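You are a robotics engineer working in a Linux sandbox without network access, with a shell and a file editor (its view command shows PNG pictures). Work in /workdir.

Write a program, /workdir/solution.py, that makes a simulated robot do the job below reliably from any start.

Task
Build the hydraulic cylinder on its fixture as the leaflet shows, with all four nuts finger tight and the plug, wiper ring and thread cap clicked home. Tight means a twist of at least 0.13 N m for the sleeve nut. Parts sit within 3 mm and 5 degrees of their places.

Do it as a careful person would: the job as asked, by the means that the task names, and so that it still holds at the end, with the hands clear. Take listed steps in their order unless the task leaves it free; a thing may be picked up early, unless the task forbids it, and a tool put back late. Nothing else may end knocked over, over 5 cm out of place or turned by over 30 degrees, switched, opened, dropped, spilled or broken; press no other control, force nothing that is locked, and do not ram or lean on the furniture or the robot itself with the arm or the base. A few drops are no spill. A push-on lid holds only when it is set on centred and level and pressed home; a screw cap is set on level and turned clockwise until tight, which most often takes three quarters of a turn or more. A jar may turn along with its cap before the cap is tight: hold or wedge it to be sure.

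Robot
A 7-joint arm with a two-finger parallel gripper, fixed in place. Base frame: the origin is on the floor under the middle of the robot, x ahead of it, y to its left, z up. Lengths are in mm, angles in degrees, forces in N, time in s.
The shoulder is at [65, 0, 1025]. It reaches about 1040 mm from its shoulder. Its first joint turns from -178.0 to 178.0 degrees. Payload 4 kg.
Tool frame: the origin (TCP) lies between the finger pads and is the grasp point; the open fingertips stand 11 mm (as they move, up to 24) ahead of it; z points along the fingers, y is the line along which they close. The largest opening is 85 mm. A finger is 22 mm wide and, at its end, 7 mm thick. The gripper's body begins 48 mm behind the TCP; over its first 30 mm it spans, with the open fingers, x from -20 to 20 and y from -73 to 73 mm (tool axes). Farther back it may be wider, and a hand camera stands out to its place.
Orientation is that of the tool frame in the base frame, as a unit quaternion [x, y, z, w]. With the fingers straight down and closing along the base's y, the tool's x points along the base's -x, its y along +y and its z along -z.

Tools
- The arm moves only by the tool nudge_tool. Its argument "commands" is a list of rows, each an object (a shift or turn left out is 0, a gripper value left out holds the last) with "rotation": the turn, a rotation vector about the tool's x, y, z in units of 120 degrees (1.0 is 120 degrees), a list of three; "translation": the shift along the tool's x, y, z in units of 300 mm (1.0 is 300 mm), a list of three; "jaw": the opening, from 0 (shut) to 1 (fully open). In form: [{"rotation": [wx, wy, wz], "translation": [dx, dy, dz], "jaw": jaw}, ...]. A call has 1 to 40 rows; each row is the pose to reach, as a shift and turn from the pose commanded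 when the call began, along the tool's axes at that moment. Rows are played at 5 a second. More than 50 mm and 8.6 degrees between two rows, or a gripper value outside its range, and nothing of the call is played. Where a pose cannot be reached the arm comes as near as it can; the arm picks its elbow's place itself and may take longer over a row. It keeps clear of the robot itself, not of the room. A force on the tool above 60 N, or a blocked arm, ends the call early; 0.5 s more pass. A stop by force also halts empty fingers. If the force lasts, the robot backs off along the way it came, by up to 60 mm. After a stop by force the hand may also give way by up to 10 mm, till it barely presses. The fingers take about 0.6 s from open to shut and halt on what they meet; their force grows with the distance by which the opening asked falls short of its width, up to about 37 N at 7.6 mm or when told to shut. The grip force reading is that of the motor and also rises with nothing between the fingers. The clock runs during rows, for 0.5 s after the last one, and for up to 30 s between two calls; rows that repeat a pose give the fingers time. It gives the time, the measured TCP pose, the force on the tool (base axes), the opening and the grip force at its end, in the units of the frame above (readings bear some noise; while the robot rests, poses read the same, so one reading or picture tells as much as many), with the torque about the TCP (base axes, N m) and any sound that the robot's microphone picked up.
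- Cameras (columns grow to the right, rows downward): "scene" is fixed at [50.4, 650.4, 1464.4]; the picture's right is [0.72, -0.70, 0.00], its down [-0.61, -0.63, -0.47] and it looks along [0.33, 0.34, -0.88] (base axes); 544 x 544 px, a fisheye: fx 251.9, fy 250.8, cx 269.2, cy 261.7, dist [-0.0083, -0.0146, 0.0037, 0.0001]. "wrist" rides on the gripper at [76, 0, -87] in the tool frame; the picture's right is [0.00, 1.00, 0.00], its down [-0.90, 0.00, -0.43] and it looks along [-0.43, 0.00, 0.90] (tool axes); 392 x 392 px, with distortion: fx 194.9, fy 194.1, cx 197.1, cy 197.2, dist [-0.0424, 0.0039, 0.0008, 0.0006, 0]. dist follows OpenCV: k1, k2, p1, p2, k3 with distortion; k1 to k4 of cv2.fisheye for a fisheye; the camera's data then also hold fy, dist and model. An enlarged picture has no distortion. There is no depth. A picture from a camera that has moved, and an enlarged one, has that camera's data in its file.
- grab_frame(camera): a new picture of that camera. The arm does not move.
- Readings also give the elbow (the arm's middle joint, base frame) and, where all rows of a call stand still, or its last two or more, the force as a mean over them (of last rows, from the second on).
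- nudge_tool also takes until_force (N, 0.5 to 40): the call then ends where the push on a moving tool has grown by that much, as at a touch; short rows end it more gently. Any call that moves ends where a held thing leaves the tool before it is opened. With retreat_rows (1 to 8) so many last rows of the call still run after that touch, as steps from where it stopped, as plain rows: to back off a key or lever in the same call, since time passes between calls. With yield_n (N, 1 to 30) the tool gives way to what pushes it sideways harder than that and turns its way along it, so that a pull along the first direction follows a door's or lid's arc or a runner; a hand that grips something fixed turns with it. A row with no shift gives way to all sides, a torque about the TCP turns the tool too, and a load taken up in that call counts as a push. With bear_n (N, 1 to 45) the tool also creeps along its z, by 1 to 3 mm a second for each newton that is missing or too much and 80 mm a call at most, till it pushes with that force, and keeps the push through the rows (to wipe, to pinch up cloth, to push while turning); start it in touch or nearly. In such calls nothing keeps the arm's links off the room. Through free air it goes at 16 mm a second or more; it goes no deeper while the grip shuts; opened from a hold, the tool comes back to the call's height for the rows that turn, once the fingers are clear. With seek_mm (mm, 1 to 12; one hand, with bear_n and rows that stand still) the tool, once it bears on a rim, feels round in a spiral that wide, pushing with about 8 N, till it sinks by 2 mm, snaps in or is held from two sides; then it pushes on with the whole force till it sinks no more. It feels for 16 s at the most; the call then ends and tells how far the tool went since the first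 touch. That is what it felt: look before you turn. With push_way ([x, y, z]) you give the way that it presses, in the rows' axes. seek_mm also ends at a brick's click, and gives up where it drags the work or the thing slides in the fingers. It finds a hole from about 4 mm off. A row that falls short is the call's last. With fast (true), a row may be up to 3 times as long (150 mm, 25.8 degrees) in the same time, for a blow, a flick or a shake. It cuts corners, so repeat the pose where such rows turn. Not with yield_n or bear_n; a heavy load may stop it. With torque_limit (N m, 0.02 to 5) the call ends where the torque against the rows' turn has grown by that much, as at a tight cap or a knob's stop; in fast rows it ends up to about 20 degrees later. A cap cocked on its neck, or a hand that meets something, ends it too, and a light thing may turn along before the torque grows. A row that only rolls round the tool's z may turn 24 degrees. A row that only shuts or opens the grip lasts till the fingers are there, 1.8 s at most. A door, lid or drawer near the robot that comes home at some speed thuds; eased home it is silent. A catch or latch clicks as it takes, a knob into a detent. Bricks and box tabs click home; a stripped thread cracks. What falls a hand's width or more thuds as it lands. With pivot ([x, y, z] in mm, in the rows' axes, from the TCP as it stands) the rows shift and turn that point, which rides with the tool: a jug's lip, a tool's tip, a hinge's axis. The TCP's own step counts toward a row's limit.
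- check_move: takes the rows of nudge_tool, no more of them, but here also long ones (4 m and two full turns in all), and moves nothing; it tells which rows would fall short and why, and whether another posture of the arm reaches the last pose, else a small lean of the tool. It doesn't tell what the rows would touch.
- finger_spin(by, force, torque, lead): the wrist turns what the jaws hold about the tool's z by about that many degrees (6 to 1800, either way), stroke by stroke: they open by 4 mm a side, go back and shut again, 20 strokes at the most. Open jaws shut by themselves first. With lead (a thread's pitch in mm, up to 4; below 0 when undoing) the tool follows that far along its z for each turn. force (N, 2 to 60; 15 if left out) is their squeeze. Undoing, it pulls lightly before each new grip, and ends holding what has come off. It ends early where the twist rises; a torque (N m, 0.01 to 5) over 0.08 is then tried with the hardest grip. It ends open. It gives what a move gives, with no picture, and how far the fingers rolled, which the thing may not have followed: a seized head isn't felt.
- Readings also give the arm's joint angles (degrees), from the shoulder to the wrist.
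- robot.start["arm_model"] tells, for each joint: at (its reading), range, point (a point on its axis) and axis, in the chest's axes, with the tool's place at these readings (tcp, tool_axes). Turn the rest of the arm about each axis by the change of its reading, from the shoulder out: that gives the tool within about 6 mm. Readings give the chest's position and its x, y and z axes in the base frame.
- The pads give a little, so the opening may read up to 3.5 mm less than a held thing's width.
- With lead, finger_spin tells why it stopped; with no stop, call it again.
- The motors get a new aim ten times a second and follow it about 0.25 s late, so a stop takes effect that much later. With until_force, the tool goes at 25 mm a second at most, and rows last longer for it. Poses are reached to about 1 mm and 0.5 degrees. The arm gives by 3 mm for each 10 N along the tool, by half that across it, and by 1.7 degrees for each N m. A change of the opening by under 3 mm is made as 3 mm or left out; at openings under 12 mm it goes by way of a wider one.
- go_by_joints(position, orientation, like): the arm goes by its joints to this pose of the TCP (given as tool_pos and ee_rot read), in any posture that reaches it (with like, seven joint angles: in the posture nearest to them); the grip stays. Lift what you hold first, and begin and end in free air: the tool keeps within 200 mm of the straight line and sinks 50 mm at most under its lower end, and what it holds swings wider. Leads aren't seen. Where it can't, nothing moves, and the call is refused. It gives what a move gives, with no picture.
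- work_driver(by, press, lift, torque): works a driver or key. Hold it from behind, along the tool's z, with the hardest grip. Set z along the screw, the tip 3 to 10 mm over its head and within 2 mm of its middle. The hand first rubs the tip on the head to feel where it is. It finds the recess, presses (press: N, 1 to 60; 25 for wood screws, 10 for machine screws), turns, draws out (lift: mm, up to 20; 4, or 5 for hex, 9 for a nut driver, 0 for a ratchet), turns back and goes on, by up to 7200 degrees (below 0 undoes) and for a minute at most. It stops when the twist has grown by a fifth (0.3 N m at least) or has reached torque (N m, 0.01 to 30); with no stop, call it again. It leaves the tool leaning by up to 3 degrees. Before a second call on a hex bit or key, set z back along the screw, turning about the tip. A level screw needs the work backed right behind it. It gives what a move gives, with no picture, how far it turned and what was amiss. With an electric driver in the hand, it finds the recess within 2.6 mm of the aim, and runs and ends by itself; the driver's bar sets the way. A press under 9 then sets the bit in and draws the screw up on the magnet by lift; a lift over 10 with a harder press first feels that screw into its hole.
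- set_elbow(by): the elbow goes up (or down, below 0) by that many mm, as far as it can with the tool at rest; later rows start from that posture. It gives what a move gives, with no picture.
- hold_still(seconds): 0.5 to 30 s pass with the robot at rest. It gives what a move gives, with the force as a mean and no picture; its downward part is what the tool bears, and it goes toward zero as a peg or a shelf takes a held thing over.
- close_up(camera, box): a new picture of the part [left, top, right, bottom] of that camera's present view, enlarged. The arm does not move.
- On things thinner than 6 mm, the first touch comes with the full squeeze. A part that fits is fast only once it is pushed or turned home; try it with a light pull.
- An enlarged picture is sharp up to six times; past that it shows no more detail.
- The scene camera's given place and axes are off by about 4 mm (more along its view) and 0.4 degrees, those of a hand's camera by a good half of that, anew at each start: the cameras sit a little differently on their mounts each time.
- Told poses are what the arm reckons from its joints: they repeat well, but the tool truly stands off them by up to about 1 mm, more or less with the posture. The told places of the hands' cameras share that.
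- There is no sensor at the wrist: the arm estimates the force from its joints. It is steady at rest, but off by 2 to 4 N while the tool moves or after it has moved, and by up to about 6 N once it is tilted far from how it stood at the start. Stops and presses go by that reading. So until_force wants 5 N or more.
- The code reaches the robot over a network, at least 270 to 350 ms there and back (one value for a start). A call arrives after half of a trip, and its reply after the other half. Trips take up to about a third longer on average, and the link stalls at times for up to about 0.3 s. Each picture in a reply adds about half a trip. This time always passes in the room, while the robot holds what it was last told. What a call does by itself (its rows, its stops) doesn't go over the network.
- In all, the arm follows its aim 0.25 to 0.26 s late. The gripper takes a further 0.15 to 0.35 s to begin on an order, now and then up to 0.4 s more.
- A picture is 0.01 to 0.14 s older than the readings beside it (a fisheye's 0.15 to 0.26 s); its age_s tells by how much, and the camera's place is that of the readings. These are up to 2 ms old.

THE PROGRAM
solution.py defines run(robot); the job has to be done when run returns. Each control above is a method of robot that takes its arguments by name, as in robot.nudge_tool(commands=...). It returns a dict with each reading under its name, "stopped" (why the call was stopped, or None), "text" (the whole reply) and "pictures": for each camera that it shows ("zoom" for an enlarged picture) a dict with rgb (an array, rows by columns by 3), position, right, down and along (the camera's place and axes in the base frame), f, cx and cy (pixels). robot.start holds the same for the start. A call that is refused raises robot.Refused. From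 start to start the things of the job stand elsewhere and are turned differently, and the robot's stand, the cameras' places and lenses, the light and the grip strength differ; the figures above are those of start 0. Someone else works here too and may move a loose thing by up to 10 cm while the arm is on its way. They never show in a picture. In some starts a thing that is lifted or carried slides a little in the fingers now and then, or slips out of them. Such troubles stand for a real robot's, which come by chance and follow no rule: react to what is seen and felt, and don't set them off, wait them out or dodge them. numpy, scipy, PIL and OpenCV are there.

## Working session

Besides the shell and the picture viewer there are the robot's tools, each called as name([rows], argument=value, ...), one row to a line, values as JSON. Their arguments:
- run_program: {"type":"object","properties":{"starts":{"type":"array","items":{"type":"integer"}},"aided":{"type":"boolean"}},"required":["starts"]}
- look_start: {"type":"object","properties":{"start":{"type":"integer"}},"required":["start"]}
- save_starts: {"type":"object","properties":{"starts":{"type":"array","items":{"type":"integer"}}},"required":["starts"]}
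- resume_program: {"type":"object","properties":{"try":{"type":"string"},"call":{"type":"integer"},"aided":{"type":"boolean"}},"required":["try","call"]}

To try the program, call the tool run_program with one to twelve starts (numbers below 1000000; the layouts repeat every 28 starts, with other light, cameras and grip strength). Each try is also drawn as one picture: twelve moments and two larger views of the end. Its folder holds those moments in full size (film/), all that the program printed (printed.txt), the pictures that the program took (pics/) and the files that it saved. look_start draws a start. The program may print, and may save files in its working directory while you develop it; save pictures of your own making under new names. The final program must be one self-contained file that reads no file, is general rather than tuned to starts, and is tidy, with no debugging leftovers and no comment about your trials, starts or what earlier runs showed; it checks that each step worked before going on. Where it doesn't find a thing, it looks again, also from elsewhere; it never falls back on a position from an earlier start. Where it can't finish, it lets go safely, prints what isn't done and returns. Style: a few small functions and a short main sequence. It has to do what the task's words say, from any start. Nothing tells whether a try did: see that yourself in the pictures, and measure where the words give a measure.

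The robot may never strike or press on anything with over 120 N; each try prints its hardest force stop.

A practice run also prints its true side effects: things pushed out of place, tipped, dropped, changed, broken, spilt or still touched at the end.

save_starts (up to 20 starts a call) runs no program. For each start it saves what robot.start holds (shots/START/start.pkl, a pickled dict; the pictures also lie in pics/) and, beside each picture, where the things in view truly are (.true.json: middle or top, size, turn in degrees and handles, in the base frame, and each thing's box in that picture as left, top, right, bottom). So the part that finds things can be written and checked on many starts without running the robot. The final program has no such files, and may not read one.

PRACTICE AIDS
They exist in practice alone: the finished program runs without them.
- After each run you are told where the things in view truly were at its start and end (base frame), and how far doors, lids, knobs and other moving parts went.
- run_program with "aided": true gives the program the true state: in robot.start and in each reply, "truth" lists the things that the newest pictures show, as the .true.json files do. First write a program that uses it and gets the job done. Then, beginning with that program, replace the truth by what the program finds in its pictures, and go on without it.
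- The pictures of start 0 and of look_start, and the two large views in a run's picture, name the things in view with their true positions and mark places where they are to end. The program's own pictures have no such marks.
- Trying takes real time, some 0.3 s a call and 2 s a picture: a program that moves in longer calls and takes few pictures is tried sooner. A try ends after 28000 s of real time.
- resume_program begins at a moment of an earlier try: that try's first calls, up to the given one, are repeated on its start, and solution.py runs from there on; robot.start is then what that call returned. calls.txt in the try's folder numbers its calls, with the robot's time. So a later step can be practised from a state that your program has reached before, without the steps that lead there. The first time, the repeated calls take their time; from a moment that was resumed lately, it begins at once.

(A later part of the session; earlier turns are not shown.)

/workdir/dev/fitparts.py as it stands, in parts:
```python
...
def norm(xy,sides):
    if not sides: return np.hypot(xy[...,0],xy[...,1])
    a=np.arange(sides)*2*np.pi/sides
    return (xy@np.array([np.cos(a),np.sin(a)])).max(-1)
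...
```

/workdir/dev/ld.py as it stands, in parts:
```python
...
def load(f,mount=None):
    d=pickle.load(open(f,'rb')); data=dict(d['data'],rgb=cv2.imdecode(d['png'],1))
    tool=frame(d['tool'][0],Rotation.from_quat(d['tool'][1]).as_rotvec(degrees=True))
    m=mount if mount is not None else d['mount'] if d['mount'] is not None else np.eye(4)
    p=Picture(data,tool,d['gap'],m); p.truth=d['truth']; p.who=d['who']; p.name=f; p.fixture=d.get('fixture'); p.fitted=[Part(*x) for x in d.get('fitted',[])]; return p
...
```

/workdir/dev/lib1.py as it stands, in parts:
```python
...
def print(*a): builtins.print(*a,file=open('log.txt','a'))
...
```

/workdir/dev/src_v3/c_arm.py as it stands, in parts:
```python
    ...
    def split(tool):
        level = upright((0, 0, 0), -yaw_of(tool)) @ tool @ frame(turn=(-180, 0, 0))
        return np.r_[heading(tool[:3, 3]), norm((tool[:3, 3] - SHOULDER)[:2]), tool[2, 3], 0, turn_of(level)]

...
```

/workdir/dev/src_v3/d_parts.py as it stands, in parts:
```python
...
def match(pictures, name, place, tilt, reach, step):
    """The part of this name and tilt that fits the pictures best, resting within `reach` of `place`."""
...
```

run_program(starts=[196,197,199,201,212,213,214,215,217,218,219,221])

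```text
start 196: the program ran to its end; ended at 1538 s after 450 calls; force stops 0; side effects: none; picture: runs/050_start196/film.png
truly, at the start (base frame, mm): barrel seal middle [330.0, 515.0, 754.0], turned -65.0 degrees; cylinder barrel middle [332.0, 683.0, 775.0], turned 36.0 degrees; piston rod middle [197.0, 617.0, 808.0], turned 124.0 degrees; stop tube middle [255.0, 545.0, 751.0], turned 169.0 degrees; gland bush middle [372.0, 759.0, 749.0], turned 56.0 degrees; head cap middle [598.0, 245.0, 754.0], turned -108.0 degrees; sleeve nut middle [448.0, 356.0, 750.0], turned 174.0 degrees; sleeve nut middle [507.0, 283.0, 750.0], turned 103.0 degrees; sleeve nut middle [718.0, 238.0, 750.0], turned -11.0 degrees; sleeve nut middle [346.0, 320.0, 750.0], turned 151.0 degrees; wiper ring middle [415.0, 508.0, 745.0], turned -113.0 degrees; port plug middle [736.0, 301.0, 750.0], turned 11.0 degrees; thread cap middle [461.0, 203.0, 749.0], turned 43.0 degrees
truly, at the end (base frame, mm): piston rod middle [495.0, 439.0, 852.0], turned 88.0 degrees; head cap middle [495.0, 439.0, 870.0], turned -45.0 degrees; sleeve nut middle [452.0, 439.0, 882.0], turned 88.0 degrees; sleeve nut middle [495.0, 481.0, 882.0], turned 1.0 degrees; sleeve nut middle [537.0, 439.0, 882.0], turned -171.0 degrees; sleeve nut middle [495.0, 396.0, 882.0], turned -10.0 degrees; wiper ring middle [495.0, 439.0, 889.0], turned -159.0 degrees; port plug middle [553.0, 381.0, 779.0], turned 22.0 degrees; thread cap middle [495.0, 439.0, 916.0], turned 58.0 degrees; cylinder leaflet middle [706.0, 630.0, 873.0], turned -34.0 degrees; seal rest middle [330.0, 515.0, 746.0], turned -65.0 degrees
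The cylinder is built.

start 197: the program ran to its end; ended at 1505 s after 448 calls; force stops 0; side effects: none; picture: runs/050_start197/film.png
truly, at the start (base frame, mm): barrel seal middle [302.0, 386.0, 754.0], turned -64.0 degrees; cylinder barrel middle [298.0, 620.0, 775.0], turned 49.0 degrees; piston rod middle [180.0, 656.0, 808.0], turned 162.0 degrees; stop tube middle [411.0, 261.0, 751.0], turned -26.0 degrees; gland bush middle [485.0, 591.0, 749.0], turned 24.0 degrees; head cap middle [618.0, 527.0, 754.0], turned 13.0 degrees; sleeve nut middle [700.0, 251.0, 750.0], turned -61.0 degrees; sleeve nut middle [422.0, 520.0, 750.0], turned -94.0 degrees; sleeve nut middle [582.0, 187.0, 750.0], turned -148.0 degrees; wiper ring middle [755.0, 376.0, 745.0], turned -150.0 degrees; port plug middle [608.0, 328.0, 750.0], turned -85.0 degrees; thread cap middle [609.0, 237.0, 749.0], turned 151.0 degrees
truly, at the end (base frame, mm): cylinder barrel middle [495.0, 439.0, 812.0], turned 20.0 degrees; piston rod middle [495.0, 439.0, 852.0], turned 128.0 degrees; head cap middle [495.0, 439.0, 870.0], turned 45.0 degrees; sleeve nut middle [495.0, 481.0, 882.0], turned -177.0 degrees; sleeve nut middle [537.0, 438.0, 882.0], turned 130.0 degrees; sleeve nut middle [453.0, 438.0, 882.0], turned 34.0 degrees; sleeve nut middle [495.0, 396.0, 882.0], turned 115.0 degrees; wiper ring middle [495.0, 439.0, 889.0], turned -143.0 degrees; port plug middle [553.0, 380.0, 779.0], turned -70.0 degrees; thread cap middle [495.0, 439.0, 916.0], turned 166.0 degrees; seal rest middle [302.0, 386.0, 746.0], turned -64.0 degrees; cylinder leaflet middle [775.0, 616.0, 873.0], turned -45.0 degrees
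The cylinder is built.

start 199: the program ran to its end; ended at 1661 s after 532 calls; force stops 0; side effects: none; picture: runs/050_start199/film.png
truly, at the start (base frame, mm): barrel seal middle [292.0, 383.0, 754.0], turned -69.0 degrees; cylinder barrel middle [126.0, 710.0, 775.0], turned -129.0 degrees; piston rod middle [125.0, 503.0, 808.0], turned 140.0 degrees; stop tube middle [219.0, 784.0, 751.0], turned -110.0 degrees; gland bush middle [351.0, 677.0, 749.0], turned -107.0 degrees; head cap middle [469.0, 578.0, 754.0], turned 163.0 degrees; sleeve nut middle [444.0, 235.0, 750.0], turned 26.0 degrees; sleeve nut middle [694.0, 318.0, 750.0], turned -58.0 degrees; sleeve nut middle [608.0, 466.0, 750.0], turned -122.0 degrees; sleeve nut middle [677.0, 236.0, 750.0], turned -118.0 degrees; wiper ring middle [554.0, 504.0, 745.0], turned 20.0 degrees; port plug middle [712.0, 409.0, 750.0], turned 167.0 degrees; thread cap middle [391.0, 316.0, 749.0], turned 2.0 degrees
truly, at the end (base frame, mm): cylinder barrel middle [424.0, 439.0, 812.0], turned 122.0 degrees; piston rod middle [424.0, 439.0, 852.0], turned 100.0 degrees; head cap middle [424.0, 439.0, 870.0], turned 135.0 degrees; sleeve nut middle [467.0, 439.0, 882.0], turned -170.0 degrees; sleeve nut middle [424.0, 396.0, 882.0], turned 170.0 degrees; sleeve nut middle [424.0, 481.0, 882.0], turned 122.0 degrees; sleeve nut middle [382.0, 439.0, 882.0], turned 147.0 degrees; wiper ring middle [424.0, 439.0, 889.0], turned 32.0 degrees; port plug middle [482.0, 381.0, 779.0], turned 180.0 degrees; thread cap middle [424.0, 439.0, 916.0], turned 107.0 degrees; seal rest middle [292.0, 383.0, 746.0], turned -69.0 degrees; cylinder leaflet middle [650.0, 703.0, 873.0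], turned -45.0 degrees
the cylinder barrel slipped out; trying again
The cylinder is built.

start 201: the program ran to its end; ended at 1465 s after 430 calls; force stops 0; side effects: none; picture: runs/050_start201/film.png
truly, at the start (base frame, mm): barrel seal middle [197.0, 505.0, 754.0], turned -33.0 degrees; cylinder barrel middle [391.0, 778.0, 775.0], turned -26.0 degrees; piston rod middle [387.0, 585.0, 808.0], turned -75.0 degrees; stop tube middle [292.0, 652.0, 751.0], turned 30.0 degrees; gland bush middle [333.0, 383.0, 749.0], turned -163.0 degrees; head cap middle [741.0, 214.0, 754.0], turned -155.0 degrees; sleeve nut middle [433.0, 204.0, 750.0], turned -17.0 degrees; sleeve nut middle [294.0, 452.0, 750.0], turned -24.0 degrees; sleeve nut middle [585.0, 439.0, 750.0], turned 23.0 degrees; sleeve nut middle [505.0, 105.0, 750.0], turned 34.0 degrees; wiper ring middle [524.0, 156.0, 745.0], turned 53.0 degrees; port plug middle [372.0, 257.0, 750.0], turned -144.0 degrees; thread cap middle [511.0, 308.0, 749.0], turned 150.0 degrees
truly, at the end (base frame, mm): cylinder barrel middle [424.0, 439.0, 812.0], turned -70.0 degrees; piston rod middle [425.0, 439.0, 852.0], turned -88.0 degrees; head cap middle [424.0, 439.0, 870.0], turned -135.0 degrees; sleeve nut middle [424.0, 396.0, 882.0], turned -128.0 degrees; sleeve nut middle [424.0, 481.0, 882.0], turned 120.0 degrees; sleeve nut middle [382.0, 439.0, 882.0], turned -92.0 degrees; sleeve nut middle [467.0, 439.0, 882.0], turned -107.0 degrees; wiper ring middle [424.0, 439.0, 889.0], turned 83.0 degrees; port plug middle [482.0, 381.0, 779.0], turned -145.0 degrees; thread cap middle [425.0, 439.0, 916.0], turned 166.0 degrees; cylinder leaflet middle [668.0, 618.0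, 873.0], turned -62.0 degrees; seal rest middle [197.0, 505.0, 746.0], turned -33.0 degrees
The cylinder is built.

start 212: the program ran to its end; ended at 1476 s after 424 calls; force stops 0; side effects: none; picture: runs/050_start212/film.png
truly, at the start (base frame, mm): barrel seal middle [235.0, 539.0, 754.0], turned -81.0 degrees; cylinder barrel middle [229.0, 722.0, 775.0], turned -10.0 degrees; piston rod middle [177.0, 617.0, 808.0], turned 124.0 degrees; stop tube middle [99.0, 568.0, 751.0], turned -168.0 degrees; gland bush middle [154.0, 441.0, 749.0], turned -25.0 degrees; head cap middle [443.0, 628.0, 754.0], turned 135.0 degrees; sleeve nut middle [559.0, 259.0, 750.0], turned 115.0 degrees; sleeve nut middle [422.0, 268.0, 750.0], turned -29.0 degrees; sleeve nut middle [241.0, 437.0, 750.0], turned -18.0 degrees; sleeve nut middle [641.0, 326.0, 750.0], turned -159.0 degrees; wiper ring middle [337.0, 320.0, 745.0], turned -136.0 degrees; port plug middle [559.0, 493.0, 750.0], turned -165.0 degrees; thread cap middle [528.0, 291.0, 749.0], turned 149.0 degrees; seal rest middle [235.0, 539.0, 746.0], turned -81.0 degrees
truly, at the end (base frame, mm): cylinder barrel middle [389.0, 474.0, 812.0], turned -34.0 degrees; piston rod middle [389.0, 474.0, 852.0], turned 96.0 degrees; head cap middle [389.0, 474.0, 870.0], turned 135.0 degrees; sleeve nut middle [389.0, 431.0, 882.0], turned 52.0 degrees; sleeve nut middle [389.0, 516.0, 882.0], turned -179.0 degrees; sleeve nut middle [346.0, 474.0, 882.0], turned -156.0 degrees; sleeve nut middle [431.0, 474.0, 882.0], turned 14.0 degrees; wiper ring middle [389.0, 474.0, 889.0], turned -136.0 degrees; port plug middle [447.0, 416.0, 779.0], turned -165.0 degrees; thread cap middle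 [389.0, 474.0, 916.0], turned 173.0 degrees; seal rest middle [235.0, 539.0, 746.0], turned -81.0 degrees; cylinder leaflet middle [578.0, 749.0, 873.0], turned -53.0 degrees
The cylinder is built.

start 213: the program ran to its end; ended at 1413 s after 401 calls; force stops 0; side effects: none; picture: runs/050_start213/film.png
truly, at the start (base frame, mm): barrel seal middle [159.0, 496.0, 754.0], turned -39.0 degrees; cylinder barrel middle [-3.0, 594.0, 775.0], turned 19.0 degrees; piston rod middle [350.0, 566.0, 808.0], turned 97.0 degrees; stop tube middle [53.0, 692.0, 751.0], turned -75.0 degrees; gland bush middle [222.0, 688.0, 749.0], turned 15.0 degrees; head cap middle [583.0, 386.0, 754.0], turned -59.0 degrees; sleeve nut middle [285.0, 266.0, 750.0], turned -172.0 degrees; wiper ring middle [681.0, 335.0, 745.0], turned 173.0 degrees; thread cap middle [299.0, 324.0, 749.0], turned 62.0 degrees; seal rest middle [159.0, 496.0, 746.0], turned -39.0 degrees
truly, at the end (base frame, mm): cylinder barrel middle [353.0, 439.0, 812.0], turned -40.0 degrees; piston rod middle [354.0, 439.0, 852.0], turned 73.0 degrees; head cap middle [354.0, 439.0, 870.0], turned -45.0 degrees; sleeve nut middle [396.0, 439.0, 882.0], turned 130.0 degrees; sleeve nut middle [353.0, 396.0, 882.0], turned 51.0 degrees; sleeve nut middle [311.0, 439.0, 882.0], turned 31.0 degrees; sleeve nut middle [353.0, 481.0, 882.0], turned -121.0 degrees; wiper ring middle [354.0, 439.0, 889.0], turned -126.0 degrees; port plug middle [411.0, 381.0, 779.0], turned -78.0 degrees; thread cap middle [354.0, 439.0, 916.0], turned 107.0 degrees; seal rest middle [159.0, 496.0, 746.0], turned -39.0 degrees; cylinder leaflet middle [560.0, 664.0, 873.0], turned -48.0 degrees
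The cylinder is built.

start 214: the program ran to its end; ended at 1534 s after 462 calls; force stops 0; side effects: none; picture: runs/050_start214/film.png
truly, at the start (base frame, mm): barrel seal middle [274.0, 294.0, 754.0], turned -56.0 degrees; cylinder barrel middle [286.0, 606.0, 775.0], turned 49.0 degrees; piston rod middle [414.0, 504.0, 808.0], turned 97.0 degrees; stop tube middle [504.0, 435.0, 751.0], turned 14.0 degrees; gland bush middle [140.0, 562.0, 749.0], turned -75.0 degrees; head cap middle [622.0, 218.0, 754.0], turned 74.0 degrees; sleeve nut middle [402.0, 250.0, 750.0], turned 62.0 degrees; sleeve nut middle [814.0, 302.0, 750.0], turned -138.0 degrees; sleeve nut middle [534.0, 253.0, 750.0], turned -87.0 degrees; sleeve nut middle [596.0, 390.0, 750.0], turned -5.0 degrees; thread cap middle [502.0, 120.0, 749.0], turned -140.0 degrees; seal rest middle [274.0, 294.0, 746.0], turned -56.0 degrees
truly, at the end (base frame, mm): cylinder barrel middle [424.0, 368.0, 812.0], turned 15.0 degrees; piston rod middle [425.0, 368.0, 852.0], turned 77.0 degrees; head cap middle [425.0, 368.0, 870.0], turned 135.0 degrees; sleeve nut middle [424.0, 325.0, 882.0], turned -67.0 degrees; sleeve nut middle [382.0, 368.0, 882.0], turned 21.0 degrees; sleeve nut middle [424.0, 410.0, 882.0], turned 178.0 degrees; sleeve nut middle [467.0, 368.0, 882.0], turned -166.0 degrees; wiper ring middle [425.0, 368.0, 889.0], turned -96.0 degrees; port plug middle [482.0, 310.0, 779.0], turned -164.0 degrees; thread cap middle [425.0, 368.0, 916.0], turned -110.0 degrees; seal rest middle [274.0, 294.0, 746.0], turned -56.0 degrees; cylinder leaflet middle [586.0, 691.0, 873.0], turned -42.0 degrees
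the stop tube slipped out; trying again
the stop tube slipped out; trying again
The cylinder is built.

start 215: the program ran to its end; ended at 1424 s after 422 calls; force stops 0; side effects: none; picture: runs/050_start215/film.png
truly, at the start (base frame, mm): barrel seal middle [237.0, 474.0, 754.0], turned -13.0 degrees; cylinder barrel middle [331.0, 279.0, 775.0], turned 96.0 degrees; piston rod middle [352.0, 634.0, 808.0], turned 96.0 degrees; stop tube middle [148.0, 611.0, 751.0], turned -74.0 degrees; gland bush middle [187.0, 346.0, 749.0], turned -79.0 degrees; head cap middle [542.0, 371.0, 754.0], turned -37.0 degrees; sleeve nut middle [335.0, 556.0, 750.0], turned 63.0 degrees; sleeve nut middle [606.0, 144.0, 750.0], turned 88.0 degrees; sleeve nut middle [247.0, 311.0, 750.0], turned 168.0 degrees; sleeve nut middle [502.0, 163.0, 750.0], turned -139.0 degrees; wiper ring middle [449.0, 303.0, 745.0], turned 68.0 degrees; port plug middle [491.0, 240.0, 750.0], turned -65.0 degrees; thread cap middle [587.0, 286.0, 749.0], turned -179.0 degrees; seal rest middle [237.0, 474.0, 746.0], turned -13.0 degrees
truly, at the end (base frame, mm): cylinder barrel middle [354.0, 439.0, 812.0], turned 98.0 degrees; piston rod middle [354.0, 439.0, 852.0], turned 76.0 degrees; head cap middle [353.0, 439.0, 870.0], turned -45.0 degrees; sleeve nut middle [353.0, 396.0, 882.0], turned -67.0 degrees; sleeve nut middle [396.0, 439.0, 882.0], turned -46.0 degrees; sleeve nut middle [353.0, 481.0, 882.0], turned -1.0 degrees; sleeve nut middle [311.0, 439.0, 882.0], turned 144.0 degrees; wiper ring middle [354.0, 439.0, 889.0], turned 71.0 degrees; port plug middle [411.0, 381.0, 779.0], turned -51.0 degrees; thread cap middle [354.0, 439.0, 916.0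], turned -164.0 degrees; seal rest middle [237.0, 474.0, 746.0], turned -13.0 degrees; cylinder leaflet middle [503.0, 746.0, 873.0], turned -47.0 degrees
the fingers did not close on the stop tube; trying again
The cylinder is built.

start 217: the program ran to its end; ended at 1655 s after 483 calls; force stops 0; side effects: none; picture: runs/050_start217/film.png
truly, at the start (base frame, mm): barrel seal middle [474.0, 597.0, 754.0], turned -80.0 degrees; cylinder barrel middle [389.0, 493.0, 775.0], turned 68.0 degrees; piston rod middle [644.0, 434.0, 808.0], turned 88.0 degrees; stop tube middle [359.0, 314.0, 751.0], turned -148.0 degrees; gland bush middle [436.0, 737.0, 749.0], turned 32.0 degrees; head cap middle [418.0, 151.0, 754.0], turned -20.0 degrees; sleeve nut middle [325.0, 387.0, 750.0], turned 126.0 degrees; sleeve nut middle [469.0, 525.0, 750.0], turned -20.0 degrees; sleeve nut middle [667.0, 50.0, 750.0], turned -2.0 degrees; sleeve nut middle [611.0, 371.0, 750.0], turned 23.0 degrees; wiper ring middle [369.0, 2.0, 745.0], turned -166.0 degrees; port plug middle [580.0, 261.0, 750.0], turned 28.0 degrees; thread cap middle [601.0, 220.0, 749.0], turned 94.0 degrees
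truly, at the end (base frame, mm): piston rod middle [510.0, 410.0, 852.0], turned 44.0 degrees; head cap middle [511.0, 410.0, 870.0], turned -90.0 degrees; sleeve nut middle [540.0, 440.0, 882.0], turned -148.0 degrees; sleeve nut middle [540.0, 380.0, 882.0], turned 30.0 degrees; sleeve nut middle [480.0, 440.0, 882.0], turned 153.0 degrees; sleeve nut middle [480.0, 380.0, 882.0], turned -178.0 degrees; wiper ring middle [511.0, 410.0, 889.0], turned -169.0 degrees; port plug middle [510.0, 328.0, 779.0], turned 44.0 degrees; thread cap middle [510.0, 410.0, 916.0], turned 73.0 degrees; seal rest middle [473.0, 597.0, 746.0], turned -81.0 degrees; cylinder leaflet middle [798.0, 331.0, 873.0], turned -85.0 degrees
The cylinder is built.

start 218: the program ran to its end; ended at 1552 s after 473 calls; force stops 0; side effects: none; picture: runs/050_start218/film.png
truly, at the start (base frame, mm): barrel seal middle [261.0, 460.0, 754.0], turned -22.0 degrees; cylinder barrel middle [440.0, 568.0, 775.0], turned -36.0 degrees; piston rod middle [606.0, 513.0, 808.0], turned -8.0 degrees; stop tube middle [370.0, 419.0, 751.0], turned -90.0 degrees; gland bush middle [362.0, 711.0, 749.0], turned 10.0 degrees; head cap middle [865.0, 197.0, 754.0], turned -28.0 degrees; sleeve nut middle [423.0, 229.0, 750.0], turned 64.0 degrees; sleeve nut middle [650.0, 402.0, 750.0], turned -39.0 degrees; sleeve nut middle [479.0, 334.0, 750.0], turned 112.0 degrees; sleeve nut middle [498.0, 163.0, 750.0], turned 131.0 degrees; wiper ring middle [662.0, 297.0, 745.0], turned -84.0 degrees; port plug middle [488.0, 287.0, 750.0], turned -160.0 degrees; thread cap middle [594.0, 327.0, 749.0], turned -38.0 degrees
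truly, at the end (base frame, mm): cylinder barrel middle [495.0, 438.0, 812.0], turned -51.0 degrees; piston rod middle [495.0, 439.0, 852.0], turned -13.0 degrees; head cap middle [495.0, 439.0, 870.0], turned 45.0 degrees; sleeve nut middle [537.0, 439.0, 882.0], turned -111.0 degrees; sleeve nut middle [495.0, 481.0, 882.0], turned -177.0 degrees; sleeve nut middle [495.0, 396.0, 882.0], turned -8.0 degrees; sleeve nut middle [452.0, 439.0, 882.0], turned 34.0 degrees; wiper ring middle [495.0, 439.0, 889.0], turned -68.0 degrees; port plug middle [553.0, 381.0, 779.0], turned -176.0 degrees; thread cap middle [495.0, 439.0, 916.0], turned 24.0 degrees; cylinder leaflet middle [734.0, 628.0, 873.0], turned -46.0 degrees; seal rest middle [263.0, 464.0, 746.0], turned -22.0 degrees
the fingers did not close on the head cap; trying again
The cylinder is built.

start 219: the program ran to its end; ended at 1611 s after 484 calls; force stops 0; side effects: none; picture: runs/050_start219/film.png
truly, at the start (base frame, mm): barrel seal middle [168.0, 478.0, 754.0], turned -21.0 degrees; cylinder barrel middle [428.0, 637.0, 775.0], turned 39.0 degrees; piston rod middle [231.0, 750.0, 808.0], turned 132.0 degrees; gland bush middle [292.0, 672.0, 749.0], turned 51.0 degrees; head cap middle [511.0, 333.0, 754.0], turned 49.0 degrees; sleeve nut middle [365.0, 603.0, 750.0], turned 101.0 degrees; sleeve nut middle [444.0, 266.0, 750.0], turned 133.0 degrees; sleeve nut middle [283.0, 414.0, 750.0], turned -106.0 degrees; sleeve nut middle [572.0, 472.0, 750.0], turned 139.0 degrees; wiper ring middle [387.0, 316.0, 745.0], turned -172.0 degrees; port plug middle [302.0, 467.0, 750.0], turned -161.0 degrees; thread cap middle [590.0, 298.0, 749.0], turned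 158.0 degrees; seal rest middle [168.0, 478.0, 746.0], turned -21.0 degrees
truly, at the end (base frame, mm): cylinder barrel middle [353.0, 510.0, 812.0], turned 30.0 degrees; piston rod middle [354.0, 510.0, 852.0], turned 102.0 degrees; head cap middle [354.0, 509.0, 870.0], turned 45.0 degrees; sleeve nut middle [353.0, 552.0, 882.0], turned -59.0 degrees; sleeve nut middle [311.0, 509.0, 882.0], turned 26.0 degrees; sleeve nut middle [396.0, 509.0, 882.0], turned 11.0 degrees; sleeve nut middle [353.0, 467.0, 882.0], turned -8.0 degrees; wiper ring middle [354.0, 509.0, 889.0], turned -173.0 degrees; port plug middle [411.0, 451.0, 779.0], turned 174.0 degrees; thread cap middle [354.0, 510.0, 916.0], turned 174.0 degrees; seal rest middle [168.0, 478.0, 746.0], turned -21.0 degrees; cylinder leaflet middle [481.0, 829.0, 873.0], turned -37.0 degrees
the sleeve nut is not where it was; trying again
The cylinder is built.

start 221: the program ran to its end; ended at 431 s after 178 calls; force stops 0; side effects: cy barrel on the floor; picture: runs/050_start221/film.png
truly, at the start (base frame, mm): barrel seal middle [428.0, 488.0, 754.0], turned -100.0 degrees; cylinder barrel middle [332.0, 720.0, 775.0], turned 8.0 degrees; piston rod middle [513.0, 555.0, 808.0], turned -131.0 degrees; stop tube middle [590.0, 384.0, 751.0], turned -7.0 degrees; gland bush middle [613.0, 547.0, 749.0], turned -161.0 degrees; head cap middle [547.0, 173.0, 754.0], turned -169.0 degrees; sleeve nut middle [680.0, 158.0, 750.0], turned -15.0 degrees; sleeve nut middle [416.0, 30.0, 750.0], turned -66.0 degrees; sleeve nut middle [363.0, 344.0, 750.0], turned 145.0 degrees; sleeve nut middle [435.0, 148.0, 750.0], turned 12.0 degrees; wiper ring middle [367.0, -15.0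, 745.0], turned -40.0 degrees; thread cap middle [307.0, 315.0, 749.0], turned -154.0 degrees
truly, at the end (base frame, mm): barrel seal middle [461.0, 360.0, 776.0], turned -130.0 degrees; piston rod middle [513.0, 555.0, 808.0], turned -131.0 degrees; stop tube middle [590.0, 384.0, 751.0], turned -7.0 degrees; gland bush middle [613.0, 547.0, 749.0], turned -161.0 degrees; head cap middle [547.0, 173.0, 754.0], turned -169.0 degrees; sleeve nut middle [680.0, 158.0, 750.0], turned -15.0 degrees; sleeve nut middle [363.0, 344.0, 750.0], turned 145.0 degrees; wiper ring middle [367.0, -15.0, 745.0], turned -40.0 degrees; port plug middle [460.0, 278.0, 779.0], turned -96.0 degrees; seal rest middle [428.0, 488.0, 746.0], turned -100.0 degrees; cylinder leaflet middle [788.0, 428.0, 873.0], turned -93.0 degrees
the cylinder barrel slipped out; trying again
Stopped: the cylinder barrel was not found. Not done: cylinder barrel, piston rod, stop tube, gland bush, head cap, sleeve nut, sleeve nut, sleeve nut, sleeve nut, wiper ring, thread cap.
```

View /workdir/runs/050_start221/film.png

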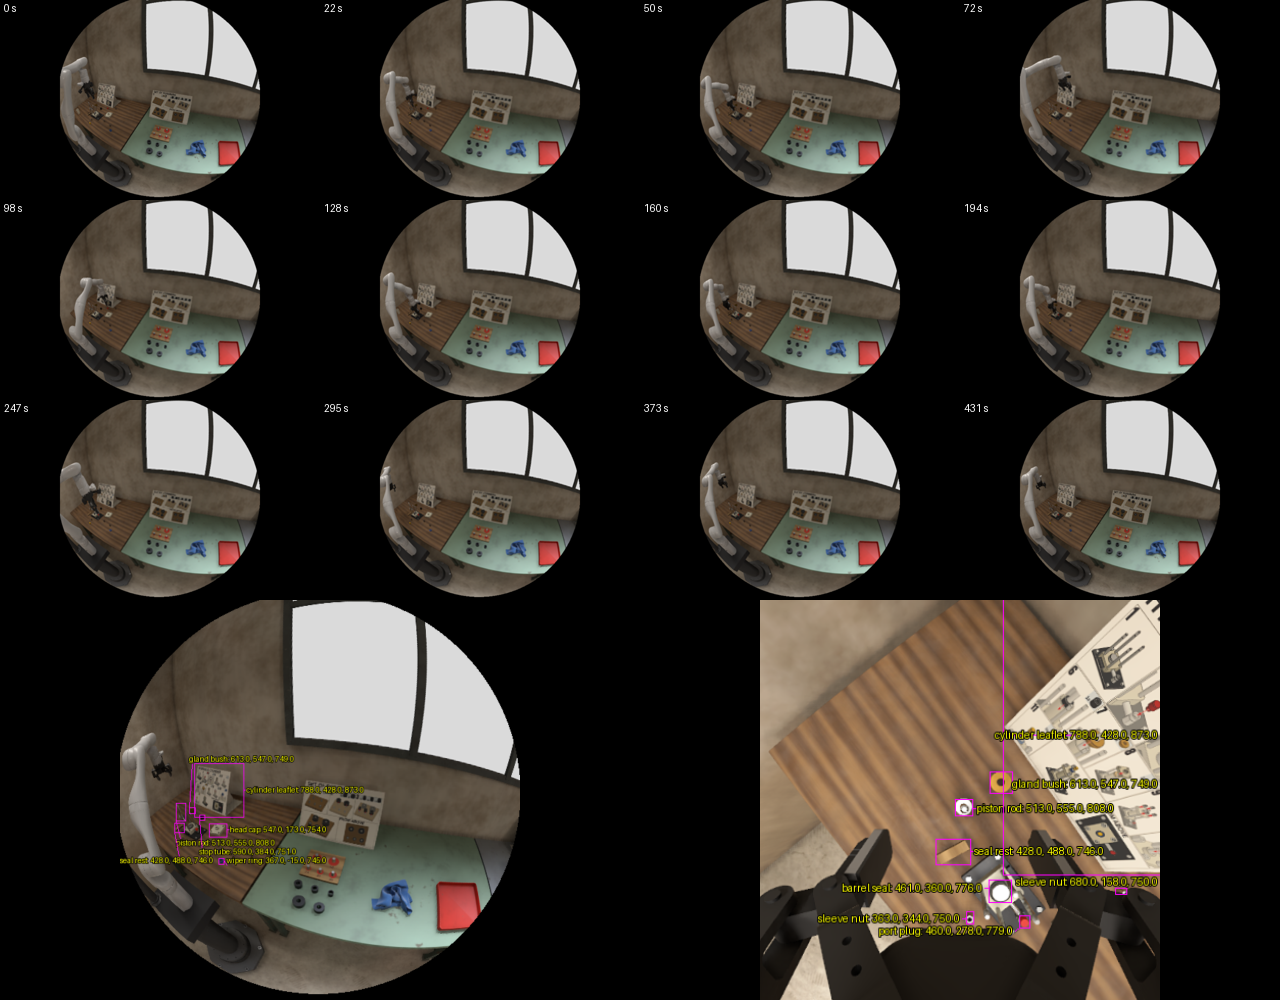

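```bash
cd /workdir && sed -n 88,125p runs/050_start221/calls.txt | tr '\n' ';'; echo; ls runs/050_start221/pics | grep png | tr '\n' ' '; echo; cat dev/slips.py
```

```text
88 193.9 s nudge_tool;89 195.1 s nudge_tool;90 196.4 s nudge_tool;91 200.3 s nudge_tool;92 200.6 s close_up;93 204.1 s close_up;94 206.2 s nudge_tool;95 206.5 s close_up;96 209.8 s nudge_tool;97 210.2 s close_up;98 213.8 s nudge_tool;99 216.2 s nudge_tool;100 216.6 s close_up;101 218.9 s nudge_tool;102 221.1 s nudge_tool;103 223.1 s nudge_tool;104 223.4 s close_up;105 225.5 s nudge_tool;106 225.8 s close_up;107 228.2 s nudge_tool;108 228.6 s close_up;109 232.4 s nudge_tool;110 232.8 s close_up;111 247.4 s nudge_tool;112 247.8 s close_up;113 256.7 s set_elbow;114 259.1 s nudge_tool;115 259.5 s close_up;116 262.3 s nudge_tool;117 262.6 s close_up;118 267.8 s nudge_tool;119 268.1 s close_up;120 272.0 s nudge_tool;121 272.3 s close_up;122 277.5 s nudge_tool;123 277.9 s close_up;124 283.9 s nudge_tool;125 284.2 s close_up;
000_scene.png 000_wrist.png 003_zoom.png 005_zoom.png 008_zoom.png 012_zoom.png 014_zoom.png 017_zoom.png 020_zoom.png 031_zoom.png 033_zoom.png 036_zoom.png 039_zoom.png 043_zoom.png 045_zoom.png 048_zoom.png 049_zoom.png 052_zoom.png 055_zoom.png 059_zoom.png 063_zoom.png 064_zoom.png 067_zoom.png 083_zoom.png 084_zoom.png 087_zoom.png 090_zoom.png 093_zoom.png 097_zoom.png 098_zoom.png 116_zoom.png 117_zoom.png 120_zoom.png 122_zoom.png 126_zoom.png 130_zoom.png 132_zoom.png 135_zoom.png 137_zoom.png 140_zoom.png 143_zoom.png 146_zoom.png 148_zoom.png 150_zoom.png 153_zoom.png 155_zoom.png 157_zoom.png 161_zoom.png 163_zoom.png 165_zoom.png 168_zoom.png 170_zoom.png 172_zoom.png 175_zoom.png 177_zoom.png 179_zoom.png 183_zoom.png 186_zoom.png 189_zoom.png 192_zoom.png 194_zoom.png 196_zoom.png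 198_zoom.png 200_zoom.png 203_zoom.png 205_zoom.png 207_zoom.png 209_zoom.png 212_zoom.png 214_zoom.png 
import glob,re,sys,os
for d in sorted(glob.glob('/workdir/runs/*')):
    if d.split('/')[-1][:3]<sys.argv[1] or not os.path.exists(d+'/log.txt'): continue
    L=open(d+'/log.txt').read().split('\n'); t0=None; n=0; out=[]; fx=None
    for i,l in enumerate(L):
        if l.startswith('    FIX'): fx=eval(re.search(r'\[.*?\]',l)[0])
        if 'jaws<take' in l and "'jaw': 0.0" in l: t0=float(l.split()[1]); n+=1; p0=eval(re.search(r' p(\[.*?\])',l)[1])
        if 'left the tool' in l and l[0]!=' ' and t0 and 'press' not in l:
            p=eval(re.search(r' p(\[.*?\])',l)[1]); nm=[x for x in L[i:i+3] if 'LOST' in x]
            out.append(f"{nm[0].split()[-3] if nm else '?'} t{float(l.split()[1])-t0:.1f} up{p[2]-p0[2]:.0f} side{((p[0]-p0[0])**2+(p[1]-p0[1])**2)**.5:.0f} fix{((p[0]-fx[0])**2+(p[1]-fx[1])**2)**.5 if fx else 0:.0f}")
    if out: print(d[-11:],n,out)
```

```bash
cd /workdir && cat > dev/slips2.py <<'EOF'
import glob,re,sys,os,numpy as np
rows=[];N=0
for d in sorted(glob.glob('/workdir/runs/*')):
    if d.split('/')[-1][:3]<'020' or not os.path.exists(d+'/log.txt'): continue
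    L=open(d+'/log.txt').read().split('\n'); p0=None; fx=None
    for i,l in enumerate(L):
        if l.startswith('    FIX'): fx=np.array(eval(re.search(r'\[.*?\]',l)[0])); yaw=np.radians(float(l.split('] ')[1].split()[0]))
        if 'jaws<take' in l and "'jaw': 0.0" in l: p0=np.array(eval(re.search(r' p(\[.*?\])',l)[1])); N+=1
        m=re.match(r'    LOST the ([a-z ]+) slipped out',l)
        if m and p0 is not None and fx is not None:
            prev=next(x for x in L[i::-1] if ' p[' in x); p=np.array(eval(re.search(r' p(\[.*?\])',prev)[1]))
            nxt=next((x for x in L[i:] if x.startswith('    measured '+m[1])),None)
            if not nxt or ' at ' not in nxt: continue
            R=np.array([[np.cos(yaw),np.sin(yaw)],[-np.sin(yaw),np.cos(yaw)]]); q=R@(p-fx)[:2]
            at=np.array(eval(nxt.split(' at ')[1]))
            rows.append((round(p[2]-p0[2]),round(np.linalg.norm((p-p0)[:2])),m[1],round(np.linalg.norm(at[:2]-q)),re.search(r'true \(?(\w+)',nxt)[1]))
print(N,len(rows))
for r in sorted(rows): print('up %d side %d %s -> %d mm away, tilt %s'%r)
EOF
python3 dev/slips2.py
```

```text
1124 23
up 26 side 444 head cap -> 3 mm away, tilt 0
up 51 side 1 sleeve nut -> 3 mm away, tilt 0
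up 55 side 2 sleeve nut -> 3 mm away, tilt 0
up 58 side 0 stop tube -> 1 mm away, tilt 0
up 58 side 2 gland bush -> 3 mm away, tilt 0
up 59 side 0 stop tube -> 1 mm away, tilt 0
up 60 side 0 port plug -> 104 mm away, tilt 180
up 60 side 0 sleeve nut -> 27 mm away, tilt 90
up 60 side 0 sleeve nut -> 28 mm away, tilt 90
up 60 side 0 wiper ring -> 8 mm away, tilt 0
up 60 side 1 port plug -> 77 mm away, tilt 65
up 61 side 0 cylinder barrel -> 4 mm away, tilt 0
up 61 side 0 piston rod -> 95 mm away, tilt 96
up 61 side 0 port plug -> 17 mm away, tilt 90
up 61 side 0 sleeve nut -> 1 mm away, tilt 0
up 164 side 72 piston rod -> 143 mm away, tilt 98
up 200 side 130 gland bush -> 33 mm away, tilt 0
up 201 side 213 sleeve nut -> 177 mm away, tilt 90
up 202 side 299 sleeve nut -> 63 mm away, tilt 0
up 204 side 39 gland bush -> 25 mm away, tilt 0
up 204 side 155 stop tube -> 55 mm away, tilt 0
up 208 side 2 wiper ring -> 10 mm away, tilt 180
up 212 side 2 wiper ring -> 114 mm away, tilt 180
```

```bash
cd /workdir && python3 - <<'EOF'
from PIL import Image
import json
d='runs/050_start221/pics/'
n=['117','120','122','126','130','132']
W=Image.new('RGB',(3*330,2*330))
for i,k in enumerate(n):
    W.paste(Image.open(d+k+'_zoom.png').resize((330,330)),(i%3*330,i//3*330))
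    print(k,json.load(open(d+k+'_zoom.json')).get('position'))
W.save('dev/m221.png')
EOF
```

```text
117 [327.1, 701.7, 1102.9]
120 [274.5, 563.9, 1069.5]
122 [343.1, 747.6, 964.8]
126 [348.7, 762.8, 910.1]
130 [342.1, 648.6, 1103.9]
132 [303.6, 716.9, 1206.2]
```

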